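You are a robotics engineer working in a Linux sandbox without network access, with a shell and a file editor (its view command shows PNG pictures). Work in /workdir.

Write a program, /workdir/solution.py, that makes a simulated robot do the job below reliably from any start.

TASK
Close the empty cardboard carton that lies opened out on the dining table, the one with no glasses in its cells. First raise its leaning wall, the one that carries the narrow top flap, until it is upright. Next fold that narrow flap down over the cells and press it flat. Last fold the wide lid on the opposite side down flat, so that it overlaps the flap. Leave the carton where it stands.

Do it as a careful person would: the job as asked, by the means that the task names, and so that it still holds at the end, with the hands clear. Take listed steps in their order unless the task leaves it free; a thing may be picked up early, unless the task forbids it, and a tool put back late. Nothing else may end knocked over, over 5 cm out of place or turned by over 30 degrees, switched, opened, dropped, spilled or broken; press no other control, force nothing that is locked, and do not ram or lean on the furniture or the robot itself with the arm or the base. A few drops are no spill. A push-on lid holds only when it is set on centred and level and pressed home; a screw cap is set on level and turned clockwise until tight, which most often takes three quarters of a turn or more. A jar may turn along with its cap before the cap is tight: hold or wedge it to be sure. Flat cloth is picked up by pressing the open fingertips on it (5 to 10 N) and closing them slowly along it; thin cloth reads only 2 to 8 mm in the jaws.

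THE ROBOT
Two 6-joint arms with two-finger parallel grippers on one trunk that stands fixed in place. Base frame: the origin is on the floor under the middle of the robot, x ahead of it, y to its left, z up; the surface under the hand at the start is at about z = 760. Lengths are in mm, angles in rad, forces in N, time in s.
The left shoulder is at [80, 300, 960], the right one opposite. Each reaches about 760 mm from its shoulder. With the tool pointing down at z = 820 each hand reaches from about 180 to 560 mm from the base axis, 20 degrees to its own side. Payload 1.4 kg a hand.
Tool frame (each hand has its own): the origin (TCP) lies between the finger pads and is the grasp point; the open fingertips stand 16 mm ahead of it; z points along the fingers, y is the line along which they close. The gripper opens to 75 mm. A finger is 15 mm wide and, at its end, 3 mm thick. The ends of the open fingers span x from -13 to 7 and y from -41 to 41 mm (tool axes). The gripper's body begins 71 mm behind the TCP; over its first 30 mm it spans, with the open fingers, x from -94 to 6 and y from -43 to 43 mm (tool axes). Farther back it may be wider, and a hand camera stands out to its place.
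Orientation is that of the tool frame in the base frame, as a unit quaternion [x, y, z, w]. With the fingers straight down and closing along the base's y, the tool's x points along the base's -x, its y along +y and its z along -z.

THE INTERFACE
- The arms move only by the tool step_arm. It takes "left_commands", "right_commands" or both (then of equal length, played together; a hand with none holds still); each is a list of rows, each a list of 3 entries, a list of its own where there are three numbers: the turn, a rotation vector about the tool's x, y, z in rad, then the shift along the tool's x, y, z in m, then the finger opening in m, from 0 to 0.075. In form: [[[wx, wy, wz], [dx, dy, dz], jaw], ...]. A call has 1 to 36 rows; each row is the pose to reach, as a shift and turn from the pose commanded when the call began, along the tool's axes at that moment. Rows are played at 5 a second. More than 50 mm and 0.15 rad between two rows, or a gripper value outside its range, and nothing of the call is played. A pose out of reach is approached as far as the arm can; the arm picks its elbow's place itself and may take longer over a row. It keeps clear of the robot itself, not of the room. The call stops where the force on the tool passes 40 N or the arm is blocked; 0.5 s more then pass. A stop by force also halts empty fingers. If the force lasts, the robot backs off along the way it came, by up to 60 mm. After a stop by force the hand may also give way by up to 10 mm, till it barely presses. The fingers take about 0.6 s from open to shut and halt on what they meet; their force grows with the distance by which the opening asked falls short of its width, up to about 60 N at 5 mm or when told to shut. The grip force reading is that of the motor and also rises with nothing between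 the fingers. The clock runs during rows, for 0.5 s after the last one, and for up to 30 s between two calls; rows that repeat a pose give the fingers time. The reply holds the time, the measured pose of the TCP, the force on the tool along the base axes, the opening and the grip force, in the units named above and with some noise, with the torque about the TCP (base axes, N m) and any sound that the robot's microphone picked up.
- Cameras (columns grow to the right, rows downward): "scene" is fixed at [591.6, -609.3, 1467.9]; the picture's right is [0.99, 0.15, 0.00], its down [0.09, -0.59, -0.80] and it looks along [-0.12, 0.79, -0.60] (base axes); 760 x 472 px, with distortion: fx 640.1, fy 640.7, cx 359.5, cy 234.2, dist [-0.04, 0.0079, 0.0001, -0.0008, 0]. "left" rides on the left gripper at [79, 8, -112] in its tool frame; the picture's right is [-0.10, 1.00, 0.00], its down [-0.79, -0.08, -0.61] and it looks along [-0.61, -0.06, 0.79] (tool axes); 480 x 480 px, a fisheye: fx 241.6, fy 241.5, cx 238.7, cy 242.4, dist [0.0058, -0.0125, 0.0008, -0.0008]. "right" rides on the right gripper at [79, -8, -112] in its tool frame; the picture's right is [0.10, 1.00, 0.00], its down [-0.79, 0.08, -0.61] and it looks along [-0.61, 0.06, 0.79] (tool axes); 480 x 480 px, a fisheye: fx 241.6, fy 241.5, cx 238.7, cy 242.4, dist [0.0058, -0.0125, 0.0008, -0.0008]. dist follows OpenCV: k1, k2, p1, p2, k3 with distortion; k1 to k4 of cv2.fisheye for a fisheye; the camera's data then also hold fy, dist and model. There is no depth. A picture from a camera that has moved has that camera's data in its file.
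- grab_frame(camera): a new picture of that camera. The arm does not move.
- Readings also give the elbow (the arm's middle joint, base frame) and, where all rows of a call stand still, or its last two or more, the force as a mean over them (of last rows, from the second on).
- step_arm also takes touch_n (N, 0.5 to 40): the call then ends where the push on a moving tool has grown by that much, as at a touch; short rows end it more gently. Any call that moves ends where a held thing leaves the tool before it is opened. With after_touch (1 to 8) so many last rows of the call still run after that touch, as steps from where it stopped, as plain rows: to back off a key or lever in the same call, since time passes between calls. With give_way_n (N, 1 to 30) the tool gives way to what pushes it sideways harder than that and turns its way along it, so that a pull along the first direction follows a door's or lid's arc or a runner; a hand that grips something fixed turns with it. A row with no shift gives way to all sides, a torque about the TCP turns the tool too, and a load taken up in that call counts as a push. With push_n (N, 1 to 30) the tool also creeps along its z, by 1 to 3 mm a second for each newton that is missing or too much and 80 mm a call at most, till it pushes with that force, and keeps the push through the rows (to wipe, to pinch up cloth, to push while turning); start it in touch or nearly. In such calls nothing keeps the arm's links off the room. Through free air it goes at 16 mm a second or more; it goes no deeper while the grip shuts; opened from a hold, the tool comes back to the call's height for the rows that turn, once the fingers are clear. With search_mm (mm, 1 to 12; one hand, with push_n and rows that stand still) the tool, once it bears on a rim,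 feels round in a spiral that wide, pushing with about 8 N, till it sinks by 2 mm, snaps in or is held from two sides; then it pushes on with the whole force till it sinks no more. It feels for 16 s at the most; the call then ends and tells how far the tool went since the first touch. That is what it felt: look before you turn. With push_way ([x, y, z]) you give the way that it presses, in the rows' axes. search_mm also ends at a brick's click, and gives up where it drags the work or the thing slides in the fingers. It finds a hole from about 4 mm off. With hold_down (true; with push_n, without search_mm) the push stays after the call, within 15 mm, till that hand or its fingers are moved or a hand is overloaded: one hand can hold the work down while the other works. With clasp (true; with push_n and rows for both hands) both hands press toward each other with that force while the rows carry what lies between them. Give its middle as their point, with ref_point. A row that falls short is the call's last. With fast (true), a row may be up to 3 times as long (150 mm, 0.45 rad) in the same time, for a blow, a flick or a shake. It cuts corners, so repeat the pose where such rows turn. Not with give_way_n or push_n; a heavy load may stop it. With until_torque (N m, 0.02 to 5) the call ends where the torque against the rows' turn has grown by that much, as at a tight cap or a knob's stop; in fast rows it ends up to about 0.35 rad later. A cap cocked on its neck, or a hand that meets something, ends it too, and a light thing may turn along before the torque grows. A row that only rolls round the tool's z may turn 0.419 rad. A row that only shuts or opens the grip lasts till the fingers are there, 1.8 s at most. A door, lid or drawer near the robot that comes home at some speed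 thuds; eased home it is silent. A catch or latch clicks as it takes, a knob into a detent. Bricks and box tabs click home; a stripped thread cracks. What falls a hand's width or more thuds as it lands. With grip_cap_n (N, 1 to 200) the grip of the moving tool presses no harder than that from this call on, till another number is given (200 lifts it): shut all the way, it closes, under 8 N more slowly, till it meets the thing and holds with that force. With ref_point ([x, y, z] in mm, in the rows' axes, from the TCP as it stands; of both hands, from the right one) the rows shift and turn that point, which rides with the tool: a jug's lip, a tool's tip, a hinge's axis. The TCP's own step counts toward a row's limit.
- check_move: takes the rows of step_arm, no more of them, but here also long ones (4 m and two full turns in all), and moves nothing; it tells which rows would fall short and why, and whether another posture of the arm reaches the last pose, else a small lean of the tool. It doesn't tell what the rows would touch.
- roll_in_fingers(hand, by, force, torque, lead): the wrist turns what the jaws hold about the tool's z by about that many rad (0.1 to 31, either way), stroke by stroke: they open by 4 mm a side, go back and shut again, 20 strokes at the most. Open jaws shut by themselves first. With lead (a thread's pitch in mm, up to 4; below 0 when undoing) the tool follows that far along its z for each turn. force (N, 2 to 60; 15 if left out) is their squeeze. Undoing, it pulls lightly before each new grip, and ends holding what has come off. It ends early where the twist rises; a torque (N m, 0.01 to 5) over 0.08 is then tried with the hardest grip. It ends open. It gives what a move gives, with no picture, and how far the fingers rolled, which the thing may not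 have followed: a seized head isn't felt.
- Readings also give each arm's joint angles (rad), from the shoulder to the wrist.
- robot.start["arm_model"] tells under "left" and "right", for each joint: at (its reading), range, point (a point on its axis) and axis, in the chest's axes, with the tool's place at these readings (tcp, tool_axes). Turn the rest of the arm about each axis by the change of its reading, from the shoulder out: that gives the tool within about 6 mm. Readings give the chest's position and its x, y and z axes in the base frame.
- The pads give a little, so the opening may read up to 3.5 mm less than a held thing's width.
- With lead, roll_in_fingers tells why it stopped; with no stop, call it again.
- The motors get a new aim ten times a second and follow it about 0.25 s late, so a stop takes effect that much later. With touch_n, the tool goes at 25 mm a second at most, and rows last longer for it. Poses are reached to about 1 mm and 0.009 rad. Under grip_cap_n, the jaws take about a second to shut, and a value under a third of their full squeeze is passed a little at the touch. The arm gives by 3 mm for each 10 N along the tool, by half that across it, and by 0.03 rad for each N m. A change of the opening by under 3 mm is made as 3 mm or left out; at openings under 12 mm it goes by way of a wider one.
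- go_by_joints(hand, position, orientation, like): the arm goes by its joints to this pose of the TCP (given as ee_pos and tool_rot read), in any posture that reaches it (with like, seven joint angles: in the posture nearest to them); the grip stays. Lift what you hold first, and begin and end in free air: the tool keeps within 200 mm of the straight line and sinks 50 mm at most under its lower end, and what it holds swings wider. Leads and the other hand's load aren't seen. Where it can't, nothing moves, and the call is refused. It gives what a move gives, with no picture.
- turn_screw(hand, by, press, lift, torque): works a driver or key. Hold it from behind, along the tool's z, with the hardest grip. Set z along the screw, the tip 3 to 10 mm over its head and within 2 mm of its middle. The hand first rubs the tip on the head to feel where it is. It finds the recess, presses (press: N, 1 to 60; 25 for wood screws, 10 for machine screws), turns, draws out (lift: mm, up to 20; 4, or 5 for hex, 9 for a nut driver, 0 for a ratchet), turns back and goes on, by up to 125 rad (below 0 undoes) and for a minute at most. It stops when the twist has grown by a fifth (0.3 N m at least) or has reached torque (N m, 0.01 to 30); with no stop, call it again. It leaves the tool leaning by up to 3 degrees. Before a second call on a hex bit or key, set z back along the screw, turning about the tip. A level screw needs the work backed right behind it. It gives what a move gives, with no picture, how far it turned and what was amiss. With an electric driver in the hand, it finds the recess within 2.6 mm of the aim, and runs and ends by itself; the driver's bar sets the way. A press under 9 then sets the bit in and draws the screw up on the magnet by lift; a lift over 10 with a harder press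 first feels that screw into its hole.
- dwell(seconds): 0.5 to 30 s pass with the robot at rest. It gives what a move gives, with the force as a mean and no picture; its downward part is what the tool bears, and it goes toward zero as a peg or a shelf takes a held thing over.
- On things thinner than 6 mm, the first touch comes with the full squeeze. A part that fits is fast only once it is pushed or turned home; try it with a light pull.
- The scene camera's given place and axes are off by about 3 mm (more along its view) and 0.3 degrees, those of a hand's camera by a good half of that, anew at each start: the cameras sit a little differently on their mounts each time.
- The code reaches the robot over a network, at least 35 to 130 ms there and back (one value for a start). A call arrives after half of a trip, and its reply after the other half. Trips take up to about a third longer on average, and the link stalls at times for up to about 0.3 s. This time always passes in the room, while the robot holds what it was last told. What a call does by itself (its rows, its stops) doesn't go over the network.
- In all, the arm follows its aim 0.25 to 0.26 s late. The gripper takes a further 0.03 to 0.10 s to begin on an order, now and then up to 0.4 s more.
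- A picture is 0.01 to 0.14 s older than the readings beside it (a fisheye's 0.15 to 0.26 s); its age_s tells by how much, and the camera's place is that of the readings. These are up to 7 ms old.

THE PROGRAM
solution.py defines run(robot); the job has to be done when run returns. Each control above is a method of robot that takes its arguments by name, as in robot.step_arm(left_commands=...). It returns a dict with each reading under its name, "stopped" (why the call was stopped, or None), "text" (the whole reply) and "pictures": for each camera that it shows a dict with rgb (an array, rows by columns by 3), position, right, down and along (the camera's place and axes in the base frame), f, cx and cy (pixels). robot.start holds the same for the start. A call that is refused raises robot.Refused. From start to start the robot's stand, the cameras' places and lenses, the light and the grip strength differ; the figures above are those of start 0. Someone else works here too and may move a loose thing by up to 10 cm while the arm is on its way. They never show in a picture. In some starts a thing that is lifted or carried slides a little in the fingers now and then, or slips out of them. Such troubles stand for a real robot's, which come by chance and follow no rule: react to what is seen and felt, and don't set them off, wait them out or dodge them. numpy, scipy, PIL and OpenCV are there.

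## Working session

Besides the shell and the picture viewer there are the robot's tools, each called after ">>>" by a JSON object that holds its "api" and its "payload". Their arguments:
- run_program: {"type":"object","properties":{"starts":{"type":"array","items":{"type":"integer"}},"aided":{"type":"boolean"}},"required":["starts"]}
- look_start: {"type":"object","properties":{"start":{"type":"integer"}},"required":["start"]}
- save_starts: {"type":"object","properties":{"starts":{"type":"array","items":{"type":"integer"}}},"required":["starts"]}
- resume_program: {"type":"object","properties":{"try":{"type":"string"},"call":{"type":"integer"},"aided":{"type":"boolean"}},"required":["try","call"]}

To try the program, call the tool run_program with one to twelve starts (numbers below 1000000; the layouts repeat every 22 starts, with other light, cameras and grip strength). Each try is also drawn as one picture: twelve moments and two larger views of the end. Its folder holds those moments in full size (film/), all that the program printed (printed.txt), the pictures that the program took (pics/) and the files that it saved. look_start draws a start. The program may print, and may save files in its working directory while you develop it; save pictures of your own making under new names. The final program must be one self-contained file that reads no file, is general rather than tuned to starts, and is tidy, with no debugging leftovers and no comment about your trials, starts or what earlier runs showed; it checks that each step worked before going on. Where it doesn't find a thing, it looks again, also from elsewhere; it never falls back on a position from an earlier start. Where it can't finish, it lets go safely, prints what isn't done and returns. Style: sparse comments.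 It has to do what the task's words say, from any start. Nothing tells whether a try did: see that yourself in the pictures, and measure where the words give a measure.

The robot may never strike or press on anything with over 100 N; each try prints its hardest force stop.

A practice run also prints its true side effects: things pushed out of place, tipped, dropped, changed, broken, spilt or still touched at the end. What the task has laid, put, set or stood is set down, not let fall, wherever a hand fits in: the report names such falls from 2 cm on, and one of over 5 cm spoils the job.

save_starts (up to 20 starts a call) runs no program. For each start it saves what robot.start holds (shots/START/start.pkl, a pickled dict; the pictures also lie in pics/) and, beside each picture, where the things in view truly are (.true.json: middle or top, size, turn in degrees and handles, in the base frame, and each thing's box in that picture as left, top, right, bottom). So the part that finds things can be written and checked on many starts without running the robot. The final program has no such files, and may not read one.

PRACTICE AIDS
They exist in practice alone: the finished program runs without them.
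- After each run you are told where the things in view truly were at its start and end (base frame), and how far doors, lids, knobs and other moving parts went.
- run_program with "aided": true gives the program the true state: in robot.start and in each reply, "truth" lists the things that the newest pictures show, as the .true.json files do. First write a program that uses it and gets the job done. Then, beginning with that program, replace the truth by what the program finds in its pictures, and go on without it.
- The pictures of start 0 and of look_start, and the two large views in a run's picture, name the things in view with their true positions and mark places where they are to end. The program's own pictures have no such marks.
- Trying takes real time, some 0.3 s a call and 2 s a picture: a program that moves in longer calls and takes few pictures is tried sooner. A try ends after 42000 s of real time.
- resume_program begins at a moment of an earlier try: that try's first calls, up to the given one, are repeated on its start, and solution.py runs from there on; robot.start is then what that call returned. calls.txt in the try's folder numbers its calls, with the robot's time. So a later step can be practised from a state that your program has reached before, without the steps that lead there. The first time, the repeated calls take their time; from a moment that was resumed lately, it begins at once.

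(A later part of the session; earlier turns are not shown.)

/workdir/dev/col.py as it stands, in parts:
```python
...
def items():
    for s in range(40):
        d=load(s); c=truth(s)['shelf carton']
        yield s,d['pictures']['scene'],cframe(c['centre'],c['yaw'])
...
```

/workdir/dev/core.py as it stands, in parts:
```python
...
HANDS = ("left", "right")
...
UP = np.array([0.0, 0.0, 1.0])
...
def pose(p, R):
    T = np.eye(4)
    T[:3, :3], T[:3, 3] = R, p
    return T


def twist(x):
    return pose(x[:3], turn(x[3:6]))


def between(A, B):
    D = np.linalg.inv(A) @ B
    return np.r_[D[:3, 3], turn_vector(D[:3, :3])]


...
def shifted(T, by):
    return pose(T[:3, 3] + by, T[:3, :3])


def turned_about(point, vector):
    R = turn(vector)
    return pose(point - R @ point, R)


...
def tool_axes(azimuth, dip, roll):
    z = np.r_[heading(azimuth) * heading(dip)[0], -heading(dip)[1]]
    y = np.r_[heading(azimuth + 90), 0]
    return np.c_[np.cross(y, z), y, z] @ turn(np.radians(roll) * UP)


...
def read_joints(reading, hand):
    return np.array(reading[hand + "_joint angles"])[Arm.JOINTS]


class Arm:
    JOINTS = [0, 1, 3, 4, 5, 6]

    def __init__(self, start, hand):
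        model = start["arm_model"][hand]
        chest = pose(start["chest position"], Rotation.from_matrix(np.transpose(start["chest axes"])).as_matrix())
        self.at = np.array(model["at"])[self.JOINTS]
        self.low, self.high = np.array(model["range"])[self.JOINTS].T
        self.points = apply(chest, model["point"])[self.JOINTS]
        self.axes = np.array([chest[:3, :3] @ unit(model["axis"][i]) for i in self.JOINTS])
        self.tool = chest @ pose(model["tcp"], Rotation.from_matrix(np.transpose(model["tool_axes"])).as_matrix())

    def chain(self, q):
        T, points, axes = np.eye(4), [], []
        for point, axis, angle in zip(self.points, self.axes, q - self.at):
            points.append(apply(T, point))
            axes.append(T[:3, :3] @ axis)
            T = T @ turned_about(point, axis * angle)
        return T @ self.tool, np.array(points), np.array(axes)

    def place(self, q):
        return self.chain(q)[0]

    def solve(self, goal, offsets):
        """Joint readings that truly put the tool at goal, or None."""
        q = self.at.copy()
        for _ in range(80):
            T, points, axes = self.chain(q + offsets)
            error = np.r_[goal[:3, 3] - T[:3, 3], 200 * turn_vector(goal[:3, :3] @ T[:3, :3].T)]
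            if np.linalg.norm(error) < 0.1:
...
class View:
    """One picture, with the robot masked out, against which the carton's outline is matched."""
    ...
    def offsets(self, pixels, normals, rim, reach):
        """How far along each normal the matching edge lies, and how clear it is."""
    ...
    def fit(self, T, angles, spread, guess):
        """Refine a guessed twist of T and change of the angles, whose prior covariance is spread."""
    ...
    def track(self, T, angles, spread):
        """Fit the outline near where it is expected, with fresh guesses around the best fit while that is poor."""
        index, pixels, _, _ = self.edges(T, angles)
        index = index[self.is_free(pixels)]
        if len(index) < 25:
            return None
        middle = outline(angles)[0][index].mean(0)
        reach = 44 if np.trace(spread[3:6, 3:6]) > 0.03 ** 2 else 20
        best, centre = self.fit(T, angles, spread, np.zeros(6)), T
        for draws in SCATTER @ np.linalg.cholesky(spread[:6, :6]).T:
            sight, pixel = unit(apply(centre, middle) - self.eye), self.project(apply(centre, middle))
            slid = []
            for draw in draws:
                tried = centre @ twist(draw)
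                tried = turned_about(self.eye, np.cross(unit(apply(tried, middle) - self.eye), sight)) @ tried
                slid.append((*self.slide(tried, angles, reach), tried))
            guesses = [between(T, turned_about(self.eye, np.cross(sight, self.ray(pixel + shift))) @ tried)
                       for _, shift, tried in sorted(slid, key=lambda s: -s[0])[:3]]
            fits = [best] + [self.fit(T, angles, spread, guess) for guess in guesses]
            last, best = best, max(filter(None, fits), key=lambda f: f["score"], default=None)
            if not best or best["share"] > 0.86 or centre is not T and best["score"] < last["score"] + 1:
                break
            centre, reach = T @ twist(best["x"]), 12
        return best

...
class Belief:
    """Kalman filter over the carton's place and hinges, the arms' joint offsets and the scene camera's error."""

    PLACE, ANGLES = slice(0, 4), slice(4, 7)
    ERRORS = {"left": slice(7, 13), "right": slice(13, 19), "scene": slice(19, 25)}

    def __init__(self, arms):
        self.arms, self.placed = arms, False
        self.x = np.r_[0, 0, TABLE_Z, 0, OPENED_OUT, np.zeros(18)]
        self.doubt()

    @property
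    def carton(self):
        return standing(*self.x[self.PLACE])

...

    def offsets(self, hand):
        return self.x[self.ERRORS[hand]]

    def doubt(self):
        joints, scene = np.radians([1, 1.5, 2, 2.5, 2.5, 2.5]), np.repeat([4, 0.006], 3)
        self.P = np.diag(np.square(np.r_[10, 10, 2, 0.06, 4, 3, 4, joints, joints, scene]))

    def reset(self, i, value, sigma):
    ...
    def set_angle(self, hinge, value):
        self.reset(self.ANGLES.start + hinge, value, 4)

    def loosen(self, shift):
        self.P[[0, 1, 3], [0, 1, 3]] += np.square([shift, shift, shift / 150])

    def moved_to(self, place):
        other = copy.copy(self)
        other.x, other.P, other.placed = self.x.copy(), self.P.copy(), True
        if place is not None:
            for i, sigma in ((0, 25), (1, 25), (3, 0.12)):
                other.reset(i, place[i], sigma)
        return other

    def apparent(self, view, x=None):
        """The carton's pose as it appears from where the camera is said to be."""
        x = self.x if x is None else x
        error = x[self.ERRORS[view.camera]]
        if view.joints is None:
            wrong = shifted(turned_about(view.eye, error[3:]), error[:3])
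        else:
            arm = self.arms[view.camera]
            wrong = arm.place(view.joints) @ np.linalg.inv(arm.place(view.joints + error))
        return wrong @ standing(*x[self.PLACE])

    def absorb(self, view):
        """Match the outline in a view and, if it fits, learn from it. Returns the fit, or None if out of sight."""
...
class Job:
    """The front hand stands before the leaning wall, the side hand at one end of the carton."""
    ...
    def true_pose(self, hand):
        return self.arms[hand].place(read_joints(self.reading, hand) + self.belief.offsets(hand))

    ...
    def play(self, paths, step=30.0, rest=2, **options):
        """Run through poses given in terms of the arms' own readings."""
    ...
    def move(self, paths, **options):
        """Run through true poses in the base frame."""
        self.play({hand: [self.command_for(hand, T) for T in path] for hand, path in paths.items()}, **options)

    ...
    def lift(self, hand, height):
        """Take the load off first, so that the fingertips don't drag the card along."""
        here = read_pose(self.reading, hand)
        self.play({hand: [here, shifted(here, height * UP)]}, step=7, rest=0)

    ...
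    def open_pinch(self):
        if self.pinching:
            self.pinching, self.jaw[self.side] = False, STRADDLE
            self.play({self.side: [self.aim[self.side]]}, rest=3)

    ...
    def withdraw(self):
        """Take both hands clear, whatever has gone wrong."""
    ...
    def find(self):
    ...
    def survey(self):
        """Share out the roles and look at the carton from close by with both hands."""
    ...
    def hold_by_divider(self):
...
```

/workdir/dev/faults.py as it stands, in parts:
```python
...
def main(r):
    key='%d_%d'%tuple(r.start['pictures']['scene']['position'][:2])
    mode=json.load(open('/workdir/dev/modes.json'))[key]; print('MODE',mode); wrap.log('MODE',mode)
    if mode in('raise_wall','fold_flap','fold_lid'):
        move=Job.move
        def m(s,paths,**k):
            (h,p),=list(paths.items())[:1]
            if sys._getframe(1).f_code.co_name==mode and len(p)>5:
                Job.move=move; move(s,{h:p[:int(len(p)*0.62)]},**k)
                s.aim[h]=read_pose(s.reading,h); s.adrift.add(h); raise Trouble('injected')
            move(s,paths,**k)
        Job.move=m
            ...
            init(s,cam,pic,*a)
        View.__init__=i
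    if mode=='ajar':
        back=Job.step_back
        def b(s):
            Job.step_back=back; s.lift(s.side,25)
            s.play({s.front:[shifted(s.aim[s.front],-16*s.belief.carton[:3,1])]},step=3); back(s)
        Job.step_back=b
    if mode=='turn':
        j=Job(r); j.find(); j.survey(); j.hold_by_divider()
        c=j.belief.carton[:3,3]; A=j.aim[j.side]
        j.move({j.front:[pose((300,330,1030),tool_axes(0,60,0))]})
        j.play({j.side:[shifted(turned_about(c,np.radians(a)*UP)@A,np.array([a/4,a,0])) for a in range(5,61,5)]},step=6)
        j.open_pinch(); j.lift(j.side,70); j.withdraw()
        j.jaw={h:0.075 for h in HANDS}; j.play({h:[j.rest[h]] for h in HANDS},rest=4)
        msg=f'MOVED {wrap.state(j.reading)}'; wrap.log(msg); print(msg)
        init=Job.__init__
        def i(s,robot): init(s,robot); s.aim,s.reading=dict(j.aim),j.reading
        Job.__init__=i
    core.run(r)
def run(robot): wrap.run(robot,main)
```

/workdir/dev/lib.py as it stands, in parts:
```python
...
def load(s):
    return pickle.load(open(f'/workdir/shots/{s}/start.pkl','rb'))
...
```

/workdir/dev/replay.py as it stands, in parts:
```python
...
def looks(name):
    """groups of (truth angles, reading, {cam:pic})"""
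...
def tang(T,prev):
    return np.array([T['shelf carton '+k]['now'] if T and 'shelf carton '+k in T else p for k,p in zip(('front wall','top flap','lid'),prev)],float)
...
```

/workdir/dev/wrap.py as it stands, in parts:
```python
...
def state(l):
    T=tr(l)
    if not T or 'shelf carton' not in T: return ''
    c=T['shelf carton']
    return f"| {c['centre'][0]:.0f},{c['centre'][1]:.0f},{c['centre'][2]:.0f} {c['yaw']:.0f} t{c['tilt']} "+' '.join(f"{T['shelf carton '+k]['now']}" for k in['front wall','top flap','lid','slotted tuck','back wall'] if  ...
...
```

```bash
cd /workdir/dev; cat > models2.py <<'E'
import pickle,numpy as np,core
from core import *
from scipy.optimize import least_squares
np.set_printoptions(precision=1,suppress=True,linewidth=200)
R=pickle.load(open('gold2.pkl','rb')); groups={}
for r in R:
    if r['share']>0.78 and not r['home']: groups.setdefault((r['name'],r['cam']),[]).append(r)
d=np.radians
def pred(r,x,comp):
    a=r['arm']; c=comp*(a.place(a.at)[:3,3]-a.place(a.at+x[:6])[:3,3])
    return shifted(a.place(r['q']+x[:6]),x[6:9]+c)
M={'now':(np.r_[d([1,1.5,2,2.5,2.5,2.5]),[1e-6]*3],0),'shift10':(np.r_[d([1,1,1,3,2.5,2.5]),[10]*3],0),'shift12 tight':(np.r_[d([.7,.7,.7,3,2.5,2.5]),[12]*3],0),
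'comp':(np.r_[d([1,1,1,3,2.5,2.5]),[5]*3],1),'comp tight':(np.r_[d([.6,.6,.6,3,2.5,2.5]),[4]*3],1)}
for m,(sig,comp) in M.items():
    E=[];S=[];X=[]
    for key,g in groups.items():
        if len(g)<5: continue
        for n in range(1,len(g)):
            def res(y): return np.r_[(np.array([between(pred(r,y*sig,comp),r['true']) for r in g[:n]])/[2,2,2,.007,.007,.007]).ravel(),y]
            s=least_squares(res,np.zeros(9))
            if n==1: S.append(2*s.cost)
            E.append(np.r_[n,np.linalg.norm(between(pred(g[n],s.x*sig,comp),g[n]['true'])[:3])])
        X.append(s.x*sig*np.r_[[57.3]*6,1,1,1])
    E=np.array(E); print(m.ljust(14),'first surprise mean %.1f max %.1f'%(np.mean(S),np.max(S)),'next view error mm: 2nd %.1f (max %.1f) later %.1f (max %.1f)'%(E[E[:,0]==1,1].mean(),E[E[:,0]==1,1].max(),E[E[:,0]>1,1].mean(),E[E[:,0]>1,1].max()),np.mean(X,0),np.std(X,0))
E
python models2.py
```

```text
now            first surprise mean 6.0 max 26.1 next view error mm: 2nd 3.9 (max 11.2) later 3.6 (max 12.5) [-0.4 -0.2 -0.1  1.  -0.2 -0.6  0.   0.   0. ] [0.9 2.1 2.8 3.2 1.6 2.1 0.  0.  0. ]
shift10        first surprise mean 2.8 max 8.7 next view error mm: 2nd 3.2 (max 7.1) later 2.5 (max 6.5) [-0.1  0.3  0.1  0.3 -0.  -0.4 -0.   1.5  3.7] [ 0.6  0.2  0.3  2.5  1.4  2.2 10.7  3.1  2.3]
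shift12 tight  first surprise mean 2.7 max 8.3 next view error mm: 2nd 3.0 (max 7.1) later 2.5 (max 6.5) [-0.1  0.2  0.1  0.3  0.  -0.4  0.2  1.   3.4] [ 0.5  0.2  0.2  2.5  1.4  2.2 11.   3.7  2.5]
comp           first surprise mean 2.8 max 6.5 next view error mm: 2nd 2.9 (max 7.1) later 2.5 (max 6.0) [-0.1  0.3  0.2  0.1  0.  -0.4 -1.5 -0.4  2.2] [0.6 0.2 0.3 2.5 1.4 2.2 2.  2.9 2.5]
comp tight     first surprise mean 3.4 max 7.4 next view error mm: 2nd 2.8 (max 6.8) later 2.5 (max 6.3) [-0.1  0.2  0.1  0.3  0.  -0.4 -1.5 -0.5  2.2] [0.4 0.1 0.2 2.5 1.4 2.3 1.8 3.  2.3]
```

```bash
cd /workdir/dev; cp core.py core_v4.py; python - <<'E'
s=open('core.py').read()
def rep(a,b,n=1):
    global s
    assert s.count(a)==n,(a,s.count(a))
    s=s.replace(a,b)
rep('''class Arm:
    JOINTS''','''class Arm:
    """Kinematics; an arm's bias is the offsets of its six joint readings and a shift of the whole."""

    JOINTS''')
rep('''    def place(self, q):
        return self.chain(q)[0]

    def solve(self, goal, offsets):
        """Joint readings that truly put the tool at goal, or None."""
        q = self.at.copy()
        for _ in range(80):
            T, points, axes = self.chain(q + offsets)
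''','''    def place(self, q, bias=(0,) * 9):
        return shifted(self.chain(q + bias[:6])[0], bias[6:])

    def solve(self, goal, bias):
        """Joint readings that truly put the tool at goal, or None."""
        q, goal = self.at.copy(), shifted(goal, -bias[6:])
        for _ in range(80):
            T, points, axes = self.chain(q + bias[:6])
''')
rep('''the carton's place and hinges, the arms' joint offsets and the scene camera's error."""''','''the carton's place and hinges and the biases of the arms and the scene camera."""''')
rep('''ERRORS = {"left": slice(7, 13), "right": slice(13, 19), "scene": slice(19, 25)}''','''BIASES = {"left": slice(7, 16), "right": slice(16, 25), "scene": slice(25, 31)}''')
rep("OPENED_OUT, np.zeros(18)]","OPENED_OUT, np.zeros(24)]")
rep('''    def offsets(self, hand):
        return self.x[self.ERRORS[hand]]
''','''    def bias(self, hand):
        return self.x[self.BIASES[hand]]
''')
rep('''        joints, scene = np.radians([1, 1.5, 2, 2.5, 2.5, 2.5]), np.repeat([4, 0.006], 3)
        self.P = np.diag(np.square(np.r_[10, 10, 2, 0.06, 4, 3, 4, joints, joints, scene]))
''','''        arm, scene = np.r_[np.radians([1, 1, 1, 3, 2.5, 2.5]), 12, 8, 8], np.repeat([4, 0.006], 3)
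        self.P = np.diag(np.square(np.r_[10, 10, 2, 0.06, 4, 3, 4, arm, arm, scene]))
''')
rep('''        error = x[self.ERRORS[view.camera]]
        if view.joints is None:
            wrong = shifted(turned_about(view.eye, error[3:]), error[:3])
''','''        bias = x[self.BIASES[view.camera]]
        if view.joints is None:
            wrong = shifted(turned_about(view.eye, bias[3:]), bias[:3])
''')
rep("np.linalg.inv(arm.place(view.joints + error))","np.linalg.inv(arm.place(view.joints, bias))")
rep("place(read_joints(self.reading, hand) + self.belief.offsets(hand))","place(read_joints(self.reading, hand), self.belief.bias(hand))")
rep("self.belief.offsets(hand)","self.belief.bias(hand)",2)
open('core.py','w').write(s)
E
awk 'length>120' core.py; grep -n "ERRORS\|\.offsets(" core.py
cat > seq.py <<'E'
import sys,glob,os,numpy as np,importlib,wrap,replay,time
from multiprocessing import Pool
core=importlib.import_module(sys.argv[1])
def job(name):
    start,L=replay.looks(name); arms={h:core.Arm(start,h) for h in core.HANDS}; b=core.Belief(arms); ang=np.array(core.OPENED_OUT); out=[]
    c=wrap.tr(start)['shelf carton']; b=b.moved_to([*c['centre'][:2],760,np.radians(c['yaw'])]); S=[]; err=[]
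    if len(L)>10: L=L[:4]
    for k,(T,reading,pics) in enumerate(L):
        new=replay.tang(T,ang)
        for h in range(3):
            if abs(new[h]-ang[h])>5: b.set_angle(h,0)
        ang=new
        if k>2: b.loosen(3)
        t=''
        for cam,p in pics.items():
            f=b.absorb(core.View(cam,p,reading,arms))
            t+=f"{cam[0]}{100*f['share']:.0f}{'' if f['good'] else '!'}" if f else cam[0]+'-'
            if f and cam!='scene': S.append((f['share'],f['surprise'],f['good']))
        out.append(t); err.append(np.abs(b.angles-ang)[ang<1].max(initial=0))
    return name.ljust(9)+' '.join(out[1:])+' shut err %.1f'%max(err),S,max(err)
if __name__=='__main__':
    names=[os.path.basename(f)[:-4] for f in sorted(glob.glob('rec/*.pkl')) if not any(x in f for x in('1000_63','1045_128','926_93'))]
    with Pool(2) as p: R=p.map(job,names)
    if len(sys.argv)>2: print('\n'.join(r[0] for r in R))
    S=np.array(sum((r[1] for r in R),[])); print(sys.argv[1],'share %.3f surprise mean %.1f max %.1f good %.3f'%(S[:,0].mean(),S[:,1].mean(),S[:,1].max(),S[:,2].mean()),'shut err',np.mean([r[2] for r in R]))
E
export OMP_NUM_THREADS=1; python seq.py core_v3; python seq.py core v
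```

```text
342:            offset, clarity = self.offsets(pixels, normals, rim, reach)
core_v3 share 0.832 surprise mean 1.8 max 12.3 good 0.970 shut err 0.7065263525369023
133_-368 s83r92l90 s85r88l87 r79s83 shut err 0.0
175_597  s93r90l89 s90r90l84 r83s91 s88r81l87 s94r72l95 s95r82l98 s96r93l93 s83r77l87 shut err 0.7
198_457  s83r77l91 s89r88l89 r81s90 s87r80l80 s95r72l97 s85r85l94 s91r89l93 s82r73l86 shut err 1.1
581_-535 s96r95l89 s91r84l80 r75s96 s96r74l76 s88r67l90 s96r81l97 s97r93l90 s75r75l84 shut err 0.8
591_-609 s95r94l90 s96r89l84 r85s85 shut err 0.0
750_-370 s93r90l86 s96r86l75 r75s97 s94r79l81 s88r75l85 s94r82l97 s98r94l94 s90r77l84 shut err 0.9
781_-566 s90r96l91 s94r89l83 r80s93 s90r77l90 s86r71l92 s85r86l100 s93r89l93 s87r77l86 shut err 1.0
785_-494 s83r93l90 s88r87l83 r86s90 s88r87l86 s86r74l82 s97r87l97 s98r92l95 s79r77l86 shut err 1.1
821_-363 s92r85l87 s93r85l85 r77s97 s96r77l86 s89r64l92 s99r75l95 s97r92l87 s78r78l87 shut err 2.4
877_-457 s88r91l87 s92r89l84 r84s92 s90r85l88 s91r75l89 s100r86l96 s99r93l93 s64r69l89 s88r80l86 shut err 1.3
884_307  s88r91l93 s89r86l85 r76s88 s91r78l88 s86r76l87 s87r85l98 s88r89l96 s75r76l86 shut err 0.9
893_-481 s89r92l91 s89r90l86 r80s89 shut err 0.0
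900_108  s93r93l87 s92r84l85 r77s91 s91r76l87 s86r72l87 s86r81l98 s96r89l94 s81r69l85 shut err 0.5
912_302  s88r94l93 s89r89l84 r80s87 shut err 0.0
971_327  s87r89l91 s91r87l91 r75s91 s91r77l89 s85r73l98 s85r82l98 s83r93l94 s65r74l87 shut err 0.7
998_-52  s95r91l88 s89r89l86 r82s86 s88r83l94 s89r67l92 s97r80l99 s98r86l97 s74r66l87 shut err 2.0
core share 0.856 surprise mean 1.3 max 7.3 good 1.000 shut err 0.844234629938287
```

```bash
cd /workdir/dev; python - <<'E'
import json,glob
s=open('faults.py').read()
a=s.index("    if mode=='turn':"); b=s.index("    core.run(r)")
s=s[:a]+'''    if mode=='turn':
        j=Job(r)
        def drag(total,shift):
            j.hold_by_divider(); c=j.belief.carton[:3,3]; A=j.aim[j.side]; sg=1 if j.front=='left' else -1
            j.move({j.front:[pose((300,sg*330,1030),tool_axes(0,60,0))]})
            j.play({j.side:[shifted(turned_about(c,np.radians(a)*UP)@A,np.array(shift)*a/total) for a in range(5,total+1,5)]},step=6)
            j.open_pinch(); j.lift(j.side,70); j.engaged.clear(); j.withdraw(); print('dragged',wrap.state(j.reading))
            j.belief.doubt(); j.find(); j.survey(); print('roles',j.front,j.side,j.end)
        j.find(); j.survey(); drag(50,[-20,70,0])
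        if j.front=='right': drag(40,[45,20,0])
        j.withdraw()
        j.jaw={h:0.075 for h in HANDS}; j.play({h:[j.rest[h]] for h in HANDS},rest=4)
        msg=f'MOVED {wrap.state(j.reading)}'; wrap.log(msg); print(msg)
        init=Job.__init__
        def i(s,robot): init(s,robot); s.aim,s.reading=dict(j.aim),j.reading
        Job.__init__=i
    if mode=='moved':
        import moved; return moved.main(r)
'''+s[b:]
open('faults.py','w').write(s)
def key(n):
    f=glob.glob(f'/workdir/shots/{n}/pics/*scene.json')[0]; return '%d_%d'%tuple(json.load(open(f))['position'][:2])
M={1:'turn',15:'raise_wall',16:'fold_flap',22:'fold_lid',23:'ajar',25:'pinch',17:'blind',18:'moved',28:'moved',26:'moved'}
json.dump({key(n):m for n,m in M.items()},open('modes.json','w')); print({n:key(n) for n in M})
E
cat > ../solution.py <<'E'
import sys; sys.path.insert(0,'/workdir/dev')
from faults import run
E
```

```text
{1: '926_93', 15: '947_230', 16: '318_456', 22: '887_72', 23: '926_362', 25: '845_98', 17: '821_279', 18: '774_-538', 28: '210_-534', 26: '829_-431'}
```

>>> {"api": "run_program", "payload": {"starts": [1,15,16,22,23,25,17,18,28,26], "aided": true}}

```text
start 1: the program ran to its end; ended at 364 s after 122 calls; force stops 0; side effects: empty carton was pushed out of place; picture: runs/020_start1/film.png
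truly, at the start (base frame, mm): shelf carton front wall middle [449.0, 18.0, 785.0], turned to 45.2 degrees (shut 0.0, open 90.0); shelf carton top flap middle [419.0, 47.0, 827.0], turned to 90.0 degrees (shut 0.0, open 100.0); shelf carton lid middle [589.0, -122.0, 892.0], turned to 100.0 degrees (shut 0.0, open 100.0); round tray middle [516.0, -417.0, 772.0], turned -135.0 degrees; shelf carton slotted tuck middle [411.0, 56.0, 853.0], turned to 0.0 degrees (shut 0.0, open 80.0); shelf carton back wall middle [581.0, -114.0, 796.0], turned to 0.0 degrees (shut 0.0, open 90.0); shelf carton middle [523.0, -57.0, 793.0], turned -135.0 degrees; coaster middle [672.0, -601.0, 763.0], turned -135.0 degrees; index card middle [778.0, -495.0, 760.0], turned -131.0 degrees
truly, at the end (base frame, mm): shelf carton front wall middle [482.0, -31.0, 795.0], turned to 0.1 degrees (shut 0.0, open 90.0); shelf carton top flap middle [501.0, -12.0, 828.0], turned to -0.0 degrees (shut 0.0, open 100.0); shelf carton lid middle [553.0, 40.0, 830.0], turned to -0.0 degrees (shut 0.0, open 100.0); round tray middle [516.0, -417.0, 772.0], turned -135.0 degrees; shelf carton back wall middle [597.0, 85.0, 796.0], turned to -0.0 degrees (shut 0.0, open 90.0); shelf carton middle [540.0, 27.0, 793.0], turned -45.0 degrees
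truly, parts that move: shelf carton front wall turns from 0 (shut) to 90 (open) degrees: 45.2 at the start, -0 to 49.5 on the way, 0.1 at the end; shelf carton top flap turns from 0 (shut) to 100 (open) degrees: 90 at the start, -0 to 90.4 on the way, -0 at the end; shelf carton lid turns from 0 (shut) to 100 (open) degrees: 100 at the start, -0 to 100.4 on the way, -0 at the end; shelf carton slotted tuck turns from 0 (shut) to 80 (open) degrees: 0 at the start, 0 to 0.1 on the way, 0.1 at the end; shelf carton back wall turns from 0 (shut) to 90 (open) degrees: 0 at the start, 0 to 0.5 on the way, -0 at the end; table carton front wall turns from 0 (shut) to 90 (open) degrees: -0 at the start, -0 to -0 on the way, -0 at the end; table carton top flap turns from 0 (shut) to 100 (open) degrees: -0 at the start, -0 to -0 on the way, -0 at the end; table carton slotted tuck turns from 0 (shut) to 80 (open) degrees: 0 at the start, 0 to 0 on the way, 0 at the end
MODE turn
dragged | 494,6,793 -86 t0 48.5 90.2 99.9 0.0 0.0
roles right left -1
dragged | 537,25,793 -46 t0 49.4 90.4 100.0 0.1 0.1
roles right left -1
MOVED | 537,25,793 -46 t0 49.4 90.4 100.0 0.1 0.1
/workdir/dev/rec/926_93 cpu 186 []

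start 15: the program ran to its end; ended at 243 s after 93 calls; force stops 0; side effects: none; picture: runs/020_start15/film.png
truly, at the start (base frame, mm): shelf carton front wall middle [449.0, 18.0, 785.0], turned to 45.2 degrees (shut 0.0, open 90.0); shelf carton top flap middle [419.0, 47.0, 827.0], turned to 90.0 degrees (shut 0.0, open 100.0); shelf carton lid middle [589.0, -122.0, 892.0], turned to 100.0 degrees (shut 0.0, open 100.0); round tray middle [516.0, -417.0, 772.0], turned -135.0 degrees; shelf carton slotted tuck middle [411.0, 56.0, 853.0], turned to 0.0 degrees (shut 0.0, open 80.0); shelf carton back wall middle [581.0, -114.0, 796.0], turned to 0.0 degrees (shut 0.0, open 90.0); shelf carton middle [523.0, -57.0, 793.0], turned -135.0 degrees; coaster middle [672.0, -601.0, 763.0], turned -135.0 degrees; index card middle [778.0, -495.0, 760.0], turned -131.0 degrees
truly, at the end (base frame, mm): shelf carton front wall middle [471.0, -5.0, 795.0], turned to 0.1 degrees (shut 0.0, open 90.0); shelf carton top flap middle [490.0, -23.0, 828.0], turned to -0.0 degrees (shut 0.0, open 100.0); shelf carton lid middle [542.0, -76.0, 830.0], turned to -0.0 degrees (shut 0.0, open 100.0); round tray middle [516.0, -417.0, 772.0], turned -135.0 degrees; shelf carton back wall middle [587.0, -120.0, 796.0], turned to -0.0 degrees (shut 0.0, open 90.0); shelf carton middle [529.0, -62.0, 793.0], turned -135.0 degrees
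truly, parts that move: shelf carton front wall turns from 0 (shut) to 90 (open) degrees: 45.2 at the start, -0 to 45.3 on the way, 0.1 at the end; shelf carton top flap turns from 0 (shut) to 100 (open) degrees: 90 at the start, -0 to 90.1 on the way, -0 at the end; shelf carton lid turns from 0 (shut) to 100 (open) degrees: 100 at the start, -0 to 100.5 on the way, -0 at the end; shelf carton slotted tuck turns from 0 (shut) to 80 (open) degrees: 0 at the start, 0 to 0.1 on the way, 0.1 at the end; shelf carton back wall turns from 0 (shut) to 90 (open) degrees: 0 at the start, 0 to 0.6 on the way, -0 at the end; table carton front wall turns from 0 (shut) to 90 (open) degrees: -0 at the start, -0 to -0 on the way, -0 at the end; table carton top flap turns from 0 (shut) to 100 (open) degrees: -0 at the start, -0 to -0 on the way, -0 at the end
MODE raise_wall
/workdir/dev/rec/947_230 cpu 107 ['TROUBLE injected']

start 16: the program ran to its end; ended at 251 s after 92 calls; force stops 0; side effects: none; picture: runs/020_start16/film.png
truly, at the start (base frame, mm): shelf carton front wall middle [484.0, 53.0, 785.0], turned to 45.2 degrees (shut 0.0, open 90.0); shelf carton top flap middle [455.0, 83.0, 827.0], turned to 90.0 degrees (shut 0.0, open 100.0); shelf carton lid middle [624.0, -87.0, 892.0], turned to 100.0 degrees (shut 0.0, open 100.0); round tray middle [552.0, -382.0, 772.0], turned -135.0 degrees; shelf carton slotted tuck middle [446.0, 91.0, 853.0], turned to 0.0 degrees (shut 0.0, open 80.0); shelf carton back wall middle [616.0, -79.0, 796.0], turned to 0.0 degrees (shut 0.0, open 90.0); shelf carton middle [559.0, -21.0, 793.0], turned -135.0 degrees; coaster middle [707.0, -566.0, 763.0], turned -135.0 degrees
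truly, at the end (base frame, mm): shelf carton front wall middle [503.0, 36.0, 795.0], turned to -0.0 degrees (shut 0.0, open 90.0); shelf carton top flap middle [521.0, 18.0, 828.0], turned to -0.0 degrees (shut 0.0, open 100.0); shelf carton lid middle [574.0, -35.0, 830.0], turned to -0.0 degrees (shut 0.0, open 100.0); round tray middle [552.0, -382.0, 772.0], turned -135.0 degrees; shelf carton back wall middle [618.0, -79.0, 796.0], turned to -0.0 degrees (shut 0.0, open 90.0); shelf carton middle [560.0, -21.0, 793.0], turned -135.0 degrees
truly, parts that move: shelf carton front wall turns from 0 (shut) to 90 (open) degrees: 45.2 at the start, -0 to 45.3 on the way, -0 at the end; shelf carton top flap turns from 0 (shut) to 100 (open) degrees: 90 at the start, -0 to 90.1 on the way, -0 at the end; shelf carton lid turns from 0 (shut) to 100 (open) degrees: 100 at the start, -0 to 100.5 on the way, -0 at the end; shelf carton slotted tuck turns from 0 (shut) to 80 (open) degrees: 0 at the start, 0 to 0.1 on the way, 0.1 at the end; shelf carton back wall turns from 0 (shut) to 90 (open) degrees: 0 at the start, 0 to 0.3 on the way, -0 at the end; table carton front wall turns from 0 (shut) to 90 (open) degrees: -0 at the start, -0 to -0 on the way, -0 at the end; table carton top flap turns from 0 (shut) to 100 (open) degrees: -0 at the start, -0 to -0 on the way, -0 at the end; table carton slotted tuck turns from 0 (shut) to 80 (open) degrees: 0 at the start, 0 to 0 on the way, 0 at the end
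MODE fold_flap
/workdir/dev/rec/318_456 cpu 128 ['TROUBLE injected']

start 22: the program ran to its end; ended at 235 s after 92 calls; force stops 0; side effects: none; picture: runs/020_start22/film.png
truly, at the start (base frame, mm): shelf carton front wall middle [520.0, 88.0, 785.0], turned to 45.2 degrees (shut 0.0, open 90.0); shelf carton top flap middle [490.0, 118.0, 827.0], turned to 90.0 degrees (shut 0.0, open 100.0); shelf carton lid middle [659.0, -51.0, 892.0], turned to 100.0 degrees (shut 0.0, open 100.0); shelf carton slotted tuck middle [482.0, 126.0, 853.0], turned to 0.0 degrees (shut 0.0, open 80.0); round tray middle [587.0, -346.0, 772.0], turned -135.0 degrees; shelf carton middle [594.0, 14.0, 793.0], turned -135.0 degrees; shelf carton back wall middle [652.0, -43.0, 796.0], turned to 0.0 degrees (shut 0.0, open 90.0); coaster middle [742.0, -530.0, 763.0], turned -135.0 degrees; coaster middle [665.0, -636.0, 763.0], turned -115.0 degrees
truly, at the end (base frame, mm): shelf carton front wall middle [538.0, 71.0, 795.0], turned to -0.0 degrees (shut 0.0, open 90.0); shelf carton top flap middle [557.0, 52.0, 828.0], turned to -0.0 degrees (shut 0.0, open 100.0); shelf carton lid middle [609.0, 0.0, 830.0], turned to -0.0 degrees (shut 0.0, open 100.0); round tray middle [587.0, -346.0, 772.0], turned -135.0 degrees; shelf carton back wall middle [653.0, -45.0, 796.0], turned to -0.0 degrees (shut 0.0, open 90.0); shelf carton middle [596.0, 13.0, 793.0], turned -135.0 degrees
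truly, parts that move: shelf carton front wall turns from 0 (shut) to 90 (open) degrees: 45.2 at the start, -0 to 45.4 on the way, -0 at the end; shelf carton top flap turns from 0 (shut) to 100 (open) degrees: 90 at the start, -0 to 90.1 on the way, -0 at the end; shelf carton lid turns from 0 (shut) to 100 (open) degrees: 100 at the start, -0 to 100.4 on the way, -0 at the end; shelf carton slotted tuck turns from 0 (shut) to 80 (open) degrees: 0 at the start, 0 to 0.1 on the way, 0.1 at the end; shelf carton back wall turns from 0 (shut) to 90 (open) degrees: 0 at the start, 0 to 0.4 on the way, -0 at the end; table carton front wall turns from 0 (shut) to 90 (open) degrees: -0 at the start, -0 to -0 on the way, -0 at the end; table carton top flap turns from 0 (shut) to 100 (open) degrees: -0 at the start, -0 to -0 on the way, -0 at the end
MODE fold_lid
/workdir/dev/rec/887_72 cpu 98 ['TROUBLE injected']

start 23: the program ran to its end; ended at 199 s after 89 calls; force stops 0; side effects: none; picture: runs/020_start23/film.png
truly, at the start (base frame, mm): shelf carton front wall middle [449.0, 18.0, 785.0], turned to 45.2 degrees (shut 0.0, open 90.0); shelf carton top flap middle [419.0, 47.0, 827.0], turned to 90.0 degrees (shut 0.0, open 100.0); shelf carton lid middle [589.0, -122.0, 892.0], turned to 100.0 degrees (shut 0.0, open 100.0); round tray middle [516.0, -417.0, 772.0], turned -135.0 degrees; shelf carton slotted tuck middle [411.0, 56.0, 853.0], turned to 0.0 degrees (shut 0.0, open 80.0); shelf carton back wall middle [581.0, -114.0, 796.0], turned to 0.0 degrees (shut 0.0, open 90.0); shelf carton middle [523.0, -57.0, 793.0], turned -135.0 degrees; coaster middle [672.0, -601.0, 763.0], turned -135.0 degrees; index card middle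 [778.0, -495.0, 760.0], turned -131.0 degrees
truly, at the end (base frame, mm): shelf carton front wall middle [477.0, -9.0, 795.0], turned to -0.0 degrees (shut 0.0, open 90.0); shelf carton top flap middle [495.0, -27.0, 828.0], turned to -0.0 degrees (shut 0.0, open 100.0); shelf carton lid middle [548.0, -80.0, 830.0], turned to -0.0 degrees (shut 0.0, open 100.0); round tray middle [516.0, -417.0, 772.0], turned -135.0 degrees; shelf carton back wall middle [592.0, -124.0, 796.0], turned to -0.0 degrees (shut 0.0, open 90.0); shelf carton middle [534.0, -66.0, 793.0], turned -135.0 degrees
truly, parts that move: shelf carton front wall turns from 0 (shut) to 90 (open) degrees: 45.2 at the start, -0 to 45.6 on the way, -0 at the end; shelf carton top flap turns from 0 (shut) to 100 (open) degrees: 90 at the start, -0 to 90.1 on the way, -0 at the end; shelf carton lid turns from 0 (shut) to 100 (open) degrees: 100 at the start, -0 to 100.4 on the way, -0 at the end; shelf carton slotted tuck turns from 0 (shut) to 80 (open) degrees: 0 at the start, 0 to 0.1 on the way, 0.1 at the end; shelf carton back wall turns from 0 (shut) to 90 (open) degrees: 0 at the start, 0 to 0.3 on the way, -0 at the end; table carton front wall turns from 0 (shut) to 90 (open) degrees: -0 at the start, -0 to -0 on the way, -0 at the end; table carton top flap turns from 0 (shut) to 100 (open) degrees: -0 at the start, -0 to -0 on the way, -0 at the end
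MODE ajar
/workdir/dev/rec/926_362 cpu 70 []

start 25: the program ran to its end; ended at 224 s after 89 calls; force stops 0; side effects: none; picture: runs/020_start25/film.png
truly, at the start (base frame, mm): shelf carton front wall middle [520.0, 88.0, 785.0], turned to 45.2 degrees (shut 0.0, open 90.0); shelf carton top flap middle [490.0, 118.0, 827.0], turned to 90.0 degrees (shut 0.0, open 100.0); shelf carton lid middle [659.0, -51.0, 892.0], turned to 100.0 degrees (shut 0.0, open 100.0); shelf carton slotted tuck middle [482.0, 126.0, 853.0], turned to 0.0 degrees (shut 0.0, open 80.0); round tray middle [587.0, -346.0, 772.0], turned -135.0 degrees; shelf carton middle [594.0, 14.0, 793.0], turned -135.0 degrees; shelf carton back wall middle [652.0, -43.0, 796.0], turned to 0.0 degrees (shut 0.0, open 90.0); coaster middle [742.0, -530.0, 763.0], turned -135.0 degrees; coaster middle [665.0, -636.0, 763.0], turned -115.0 degrees
truly, at the end (base frame, mm): shelf carton front wall middle [537.0, 73.0, 795.0], turned to -0.0 degrees (shut 0.0, open 90.0); shelf carton top flap middle [556.0, 54.0, 828.0], turned to -0.0 degrees (shut 0.0, open 100.0); shelf carton lid middle [607.0, 1.0, 830.0], turned to -0.0 degrees (shut 0.0, open 100.0); round tray middle [587.0, -346.0, 772.0], turned -135.0 degrees; shelf carton back wall middle [651.0, -44.0, 796.0], turned to -0.0 degrees (shut 0.0, open 90.0); shelf carton middle [594.0, 15.0, 793.0], turned -136.0 degrees
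truly, parts that move: shelf carton front wall turns from 0 (shut) to 90 (open) degrees: 45.2 at the start, -0 to 45.6 on the way, -0 at the end; shelf carton top flap turns from 0 (shut) to 100 (open) degrees: 90 at the start, -0 to 90.1 on the way, -0 at the end; shelf carton lid turns from 0 (shut) to 100 (open) degrees: 100 at the start, -0 to 100.4 on the way, -0 at the end; shelf carton slotted tuck turns from 0 (shut) to 80 (open) degrees: 0 at the start, 0 to 0.1 on the way, 0.1 at the end; shelf carton back wall turns from 0 (shut) to 90 (open) degrees: 0 at the start, 0 to 0.4 on the way, -0 at the end; table carton front wall turns from 0 (shut) to 90 (open) degrees: -0 at the start, -0 to -0 on the way, -0 at the end; table carton top flap turns from 0 (shut) to 100 (open) degrees: -0 at the start, -0 to -0 on the way, -0 at the end
MODE pinch
/workdir/dev/rec/845_98 cpu 98 ["TROUBLE the fingers don't hold the divider"]

start 17: the program ran to its end; ended at 196 s after 73 calls; force stops 0; side effects: none; picture: runs/020_start17/film.png
truly, at the start (base frame, mm): shelf carton front wall middle [484.0, 53.0, 785.0], turned to 45.2 degrees (shut 0.0, open 90.0); shelf carton top flap middle [455.0, 83.0, 827.0], turned to 90.0 degrees (shut 0.0, open 100.0); shelf carton lid middle [624.0, -87.0, 892.0], turned to 100.0 degrees (shut 0.0, open 100.0); round tray middle [552.0, -382.0, 772.0], turned -135.0 degrees; shelf carton slotted tuck middle [446.0, 91.0, 853.0], turned to 0.0 degrees (shut 0.0, open 80.0); shelf carton back wall middle [616.0, -79.0, 796.0], turned to 0.0 degrees (shut 0.0, open 90.0); shelf carton middle [559.0, -21.0, 793.0], turned -135.0 degrees; coaster middle [707.0, -566.0, 763.0], turned -135.0 degrees
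truly, at the end (base frame, mm): shelf carton front wall middle [502.0, 35.0, 795.0], turned to -0.0 degrees (shut 0.0, open 90.0); shelf carton top flap middle [521.0, 17.0, 828.0], turned to -0.0 degrees (shut 0.0, open 100.0); shelf carton lid middle [573.0, -36.0, 830.0], turned to -0.0 degrees (shut 0.0, open 100.0); round tray middle [552.0, -382.0, 772.0], turned -135.0 degrees; shelf carton back wall middle [617.0, -81.0, 796.0], turned to -0.0 degrees (shut 0.0, open 90.0); shelf carton middle [560.0, -23.0, 793.0], turned -135.0 degrees
truly, parts that move: shelf carton front wall turns from 0 (shut) to 90 (open) degrees: 45.2 at the start, -0 to 45.6 on the way, -0 at the end; shelf carton top flap turns from 0 (shut) to 100 (open) degrees: 90 at the start, -0 to 90.2 on the way, -0 at the end; shelf carton lid turns from 0 (shut) to 100 (open) degrees: 100 at the start, -0 to 100.4 on the way, -0 at the end; shelf carton slotted tuck turns from 0 (shut) to 80 (open) degrees: 0 at the start, 0 to 0.1 on the way, 0.1 at the end; shelf carton back wall turns from 0 (shut) to 90 (open) degrees: 0 at the start, 0 to 0.3 on the way, -0 at the end; table carton front wall turns from 0 (shut) to 90 (open) degrees: -0 at the start, -0 to -0 on the way, -0 at the end; table carton top flap turns from 0 (shut) to 100 (open) degrees: -0 at the start, -0 to -0 on the way, -0 at the end
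MODE blind
/workdir/dev/rec/821_279 cpu 113 []

start 18: the program ran to its end; ended at 290 s after 114 calls; force stops 0; side effects: empty carton was pushed out of place; picture: runs/020_start18/film.png
truly, at the start (base frame, mm): shelf carton front wall middle [484.0, 53.0, 785.0], turned to 45.2 degrees (shut 0.0, open 90.0); shelf carton top flap middle [455.0, 83.0, 827.0], turned to 90.0 degrees (shut 0.0, open 100.0); shelf carton lid middle [624.0, -87.0, 892.0], turned to 100.0 degrees (shut 0.0, open 100.0); round tray middle [552.0, -382.0, 772.0], turned -135.0 degrees; shelf carton slotted tuck middle [446.0, 91.0, 853.0], turned to 0.0 degrees (shut 0.0, open 80.0); shelf carton back wall middle [616.0, -79.0, 796.0], turned to 0.0 degrees (shut 0.0, open 90.0); shelf carton middle [559.0, -21.0, 793.0], turned -135.0 degrees; coaster middle [707.0, -566.0, 763.0], turned -135.0 degrees
truly, at the end (base frame, mm): shelf carton front wall middle [555.0, 116.0, 795.0], turned to -0.0 degrees (shut 0.0, open 90.0); shelf carton top flap middle [570.0, 94.0, 828.0], turned to -0.0 degrees (shut 0.0, open 100.0); shelf carton lid middle [611.0, 33.0, 830.0], turned to -0.0 degrees (shut 0.0, open 100.0); round tray middle [552.0, -382.0, 772.0], turned -135.0 degrees; shelf carton middle [600.0, 48.0, 793.0], turned -146.0 degrees; shelf carton back wall middle [645.0, -19.0, 796.0], turned to -0.0 degrees (shut 0.0, open 90.0)
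truly, parts that move: shelf carton front wall turns from 0 (shut) to 90 (open) degrees: 45.2 at the start, -0 to 46.1 on the way, -0 at the end; shelf carton top flap turns from 0 (shut) to 100 (open) degrees: 90 at the start, -0 to 90.3 on the way, -0 at the end; shelf carton lid turns from 0 (shut) to 100 (open) degrees: 100 at the start, -0 to 100.5 on the way, -0 at the end; shelf carton slotted tuck turns from 0 (shut) to 80 (open) degrees: 0 at the start, 0 to 0.1 on the way, 0.1 at the end; shelf carton back wall turns from 0 (shut) to 90 (open) degrees: 0 at the start, 0 to 0.3 on the way, -0 at the end; table carton front wall turns from 0 (shut) to 90 (open) degrees: -0 at the start, -0 to -0 on the way, -0 at the end; table carton top flap turns from 0 (shut) to 100 (open) degrees: -0 at the start, -0 to -0 on the way, -0 at the end
MODE moved
MOVED [39.3 73.6] -11 mode 1 | 597,53,793 -145 t0 45.8 90.2 100.0 0.0 0.0
/workdir/dev/rec/774_-538 cpu 124 ["TROUBLE the carton isn't where it was"]

start 28: the program ran to its end; ended at 289 s after 107 calls; force stops 0; side effects: empty carton was pushed out of place; picture: runs/020_start28/film.png
truly, at the start (base frame, mm): shelf carton front wall middle [520.0, 88.0, 785.0], turned to 45.2 degrees (shut 0.0, open 90.0); shelf carton top flap middle [490.0, 118.0, 827.0], turned to 90.0 degrees (shut 0.0, open 100.0); shelf carton lid middle [659.0, -51.0, 892.0], turned to 100.0 degrees (shut 0.0, open 100.0); shelf carton slotted tuck middle [482.0, 126.0, 853.0], turned to 0.0 degrees (shut 0.0, open 80.0); round tray middle [587.0, -346.0, 772.0], turned -135.0 degrees; shelf carton middle [594.0, 14.0, 793.0], turned -135.0 degrees; shelf carton back wall middle [652.0, -43.0, 796.0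], turned to 0.0 degrees (shut 0.0, open 90.0); coaster middle [742.0, -530.0, 763.0], turned -135.0 degrees; coaster middle [665.0, -636.0, 763.0], turned -115.0 degrees
truly, at the end (base frame, mm): shelf carton front wall middle [608.0, 60.0, 795.0], turned to -0.0 degrees (shut 0.0, open 90.0); shelf carton top flap middle [624.0, 38.0, 828.0], turned to -0.0 degrees (shut 0.0, open 100.0); shelf carton lid middle [667.0, -22.0, 830.0], turned to -0.0 degrees (shut 0.0, open 100.0); round tray middle [587.0, -346.0, 772.0], turned -135.0 degrees; shelf carton back wall middle [703.0, -73.0, 796.0], turned to -0.0 degrees (shut 0.0, open 90.0); shelf carton middle [656.0, -7.0, 793.0], turned -144.0 degrees
truly, parts that move: shelf carton front wall turns from 0 (shut) to 90 (open) degrees: 45.2 at the start, -0 to 46.4 on the way, -0 at the end; shelf carton top flap turns from 0 (shut) to 100 (open) degrees: 90 at the start, -0 to 90.3 on the way, -0 at the end; shelf carton lid turns from 0 (shut) to 100 (open) degrees: 100 at the start, -0 to 100.4 on the way, -0 at the end; shelf carton slotted tuck turns from 0 (shut) to 80 (open) degrees: 0 at the start, 0 to 0.1 on the way, 0.1 at the end; shelf carton back wall turns from 0 (shut) to 90 (open) degrees: 0 at the start, 0 to 0.3 on the way, -0 at the end; table carton front wall turns from 0 (shut) to 90 (open) degrees: -0 at the start, -0 to -0 on the way, -0 at the end; table carton top flap turns from 0 (shut) to 100 (open) degrees: -0 at the start, -0 to -0 on the way, -0 at the end; table carton slotted tuck turns from 0 (shut) to 80 (open) degrees: 0 at the start, 0 to 0 on the way, 0 at the end
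MODE moved
MOVED [ 71.4 -32.4] -10 mode 0 | 656,-6,793 -144 t0 45.8 90.2 100.0 0.0 0.0
/workdir/dev/rec/210_-534 cpu 146 []

start 26: the program ran to its end; ended at 295 s after 114 calls; force stops 0; side effects: empty carton was pushed out of place; picture: runs/020_start26/film.png
truly, at the start (base frame, mm): shelf carton front wall middle [449.0, 18.0, 785.0], turned to 45.2 degrees (shut 0.0, open 90.0); shelf carton top flap middle [419.0, 47.0, 827.0], turned to 90.0 degrees (shut 0.0, open 100.0); shelf carton lid middle [589.0, -122.0, 892.0], turned to 100.0 degrees (shut 0.0, open 100.0); round tray middle [516.0, -417.0, 772.0], turned -135.0 degrees; shelf carton slotted tuck middle [411.0, 56.0, 853.0], turned to 0.0 degrees (shut 0.0, open 80.0); shelf carton back wall middle [581.0, -114.0, 796.0], turned to 0.0 degrees (shut 0.0, open 90.0); shelf carton middle [523.0, -57.0, 793.0], turned -135.0 degrees; coaster middle [672.0, -601.0, 763.0], turned -135.0 degrees
truly, at the end (base frame, mm): shelf carton front wall middle [528.0, -40.0, 795.0], turned to 0.0 degrees (shut 0.0, open 90.0); shelf carton top flap middle [546.0, -59.0, 828.0], turned to -0.0 degrees (shut 0.0, open 100.0); shelf carton lid middle [598.0, -112.0, 830.0], turned to -0.0 degrees (shut 0.0, open 100.0); round tray middle [516.0, -417.0, 772.0], turned -135.0 degrees; shelf carton middle [584.0, -99.0, 793.0], turned -136.0 degrees; shelf carton back wall middle [641.0, -157.0, 796.0], turned to -0.0 degrees (shut 0.0, open 90.0)
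truly, parts that move: shelf carton front wall turns from 0 (shut) to 90 (open) degrees: 45.2 at the start, -0 to 46.1 on the way, 0 at the end; shelf carton top flap turns from 0 (shut) to 100 (open) degrees: 90 at the start, -0 to 90.3 on the way, -0 at the end; shelf carton lid turns from 0 (shut) to 100 (open) degrees: 100 at the start, -0 to 100.5 on the way, -0 at the end; shelf carton slotted tuck turns from 0 (shut) to 80 (open) degrees: 0 at the start, 0 to 0.1 on the way, 0.1 at the end; shelf carton back wall turns from 0 (shut) to 90 (open) degrees: 0 at the start, 0 to 0.4 on the way, -0 at the end; table carton front wall turns from 0 (shut) to 90 (open) degrees: -0 at the start, -0 to -0 on the way, -0 at the end; table carton top flap turns from 0 (shut) to 100 (open) degrees: -0 at the start, -0 to -0 on the way, -0 at the end
MODE moved
MOVED [ 69.2 -49.3] -1 mode 1 | 584,-99,793 -136 t0 45.7 90.2 100.1 0.0 0.1
/workdir/dev/rec/829_-431 cpu 134 ["TROUBLE the carton isn't where it was"]
```

```bash
cd /workdir/dev; python - <<'E'
s=open('core.py').read()
def rep(a,b,n=1):
    global s
    assert s.count(a)==n,(a,s.count(a))
    s=s.replace(a,b)
rep("best, centre = self.fit(T, angles, spread, np.zeros(6)), T\n","best, centre, to_beat = self.fit(T, angles, spread, np.zeros(6)), T, -np.inf\n")
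rep('''            last, best = best, max(filter(None, fits), key=lambda f: f["score"], default=None)
            if not best or best["share"] > 0.86 or centre is not T and best["score"] < last["score"] + 1:
                break
            centre, reach = T @ twist(best["x"]), 12
''','''            best = max(filter(None, fits), key=lambda f: f["score"], default=None)
            if not best or best["share"] > 0.86 or best["score"] < to_beat:
                break
            centre, reach, to_beat = T @ twist(best["x"]), 12, best["score"] + 1
''')
open('core.py','w').write(s)
E
awk 'length>120' core.py; cp core.py ../solution.py; cp core.py core_v5.py; cd ..; python -c "import solution; print('imports')"; grep -c "open(\|truth\|pickle" solution.py
```

```text
imports
0
```

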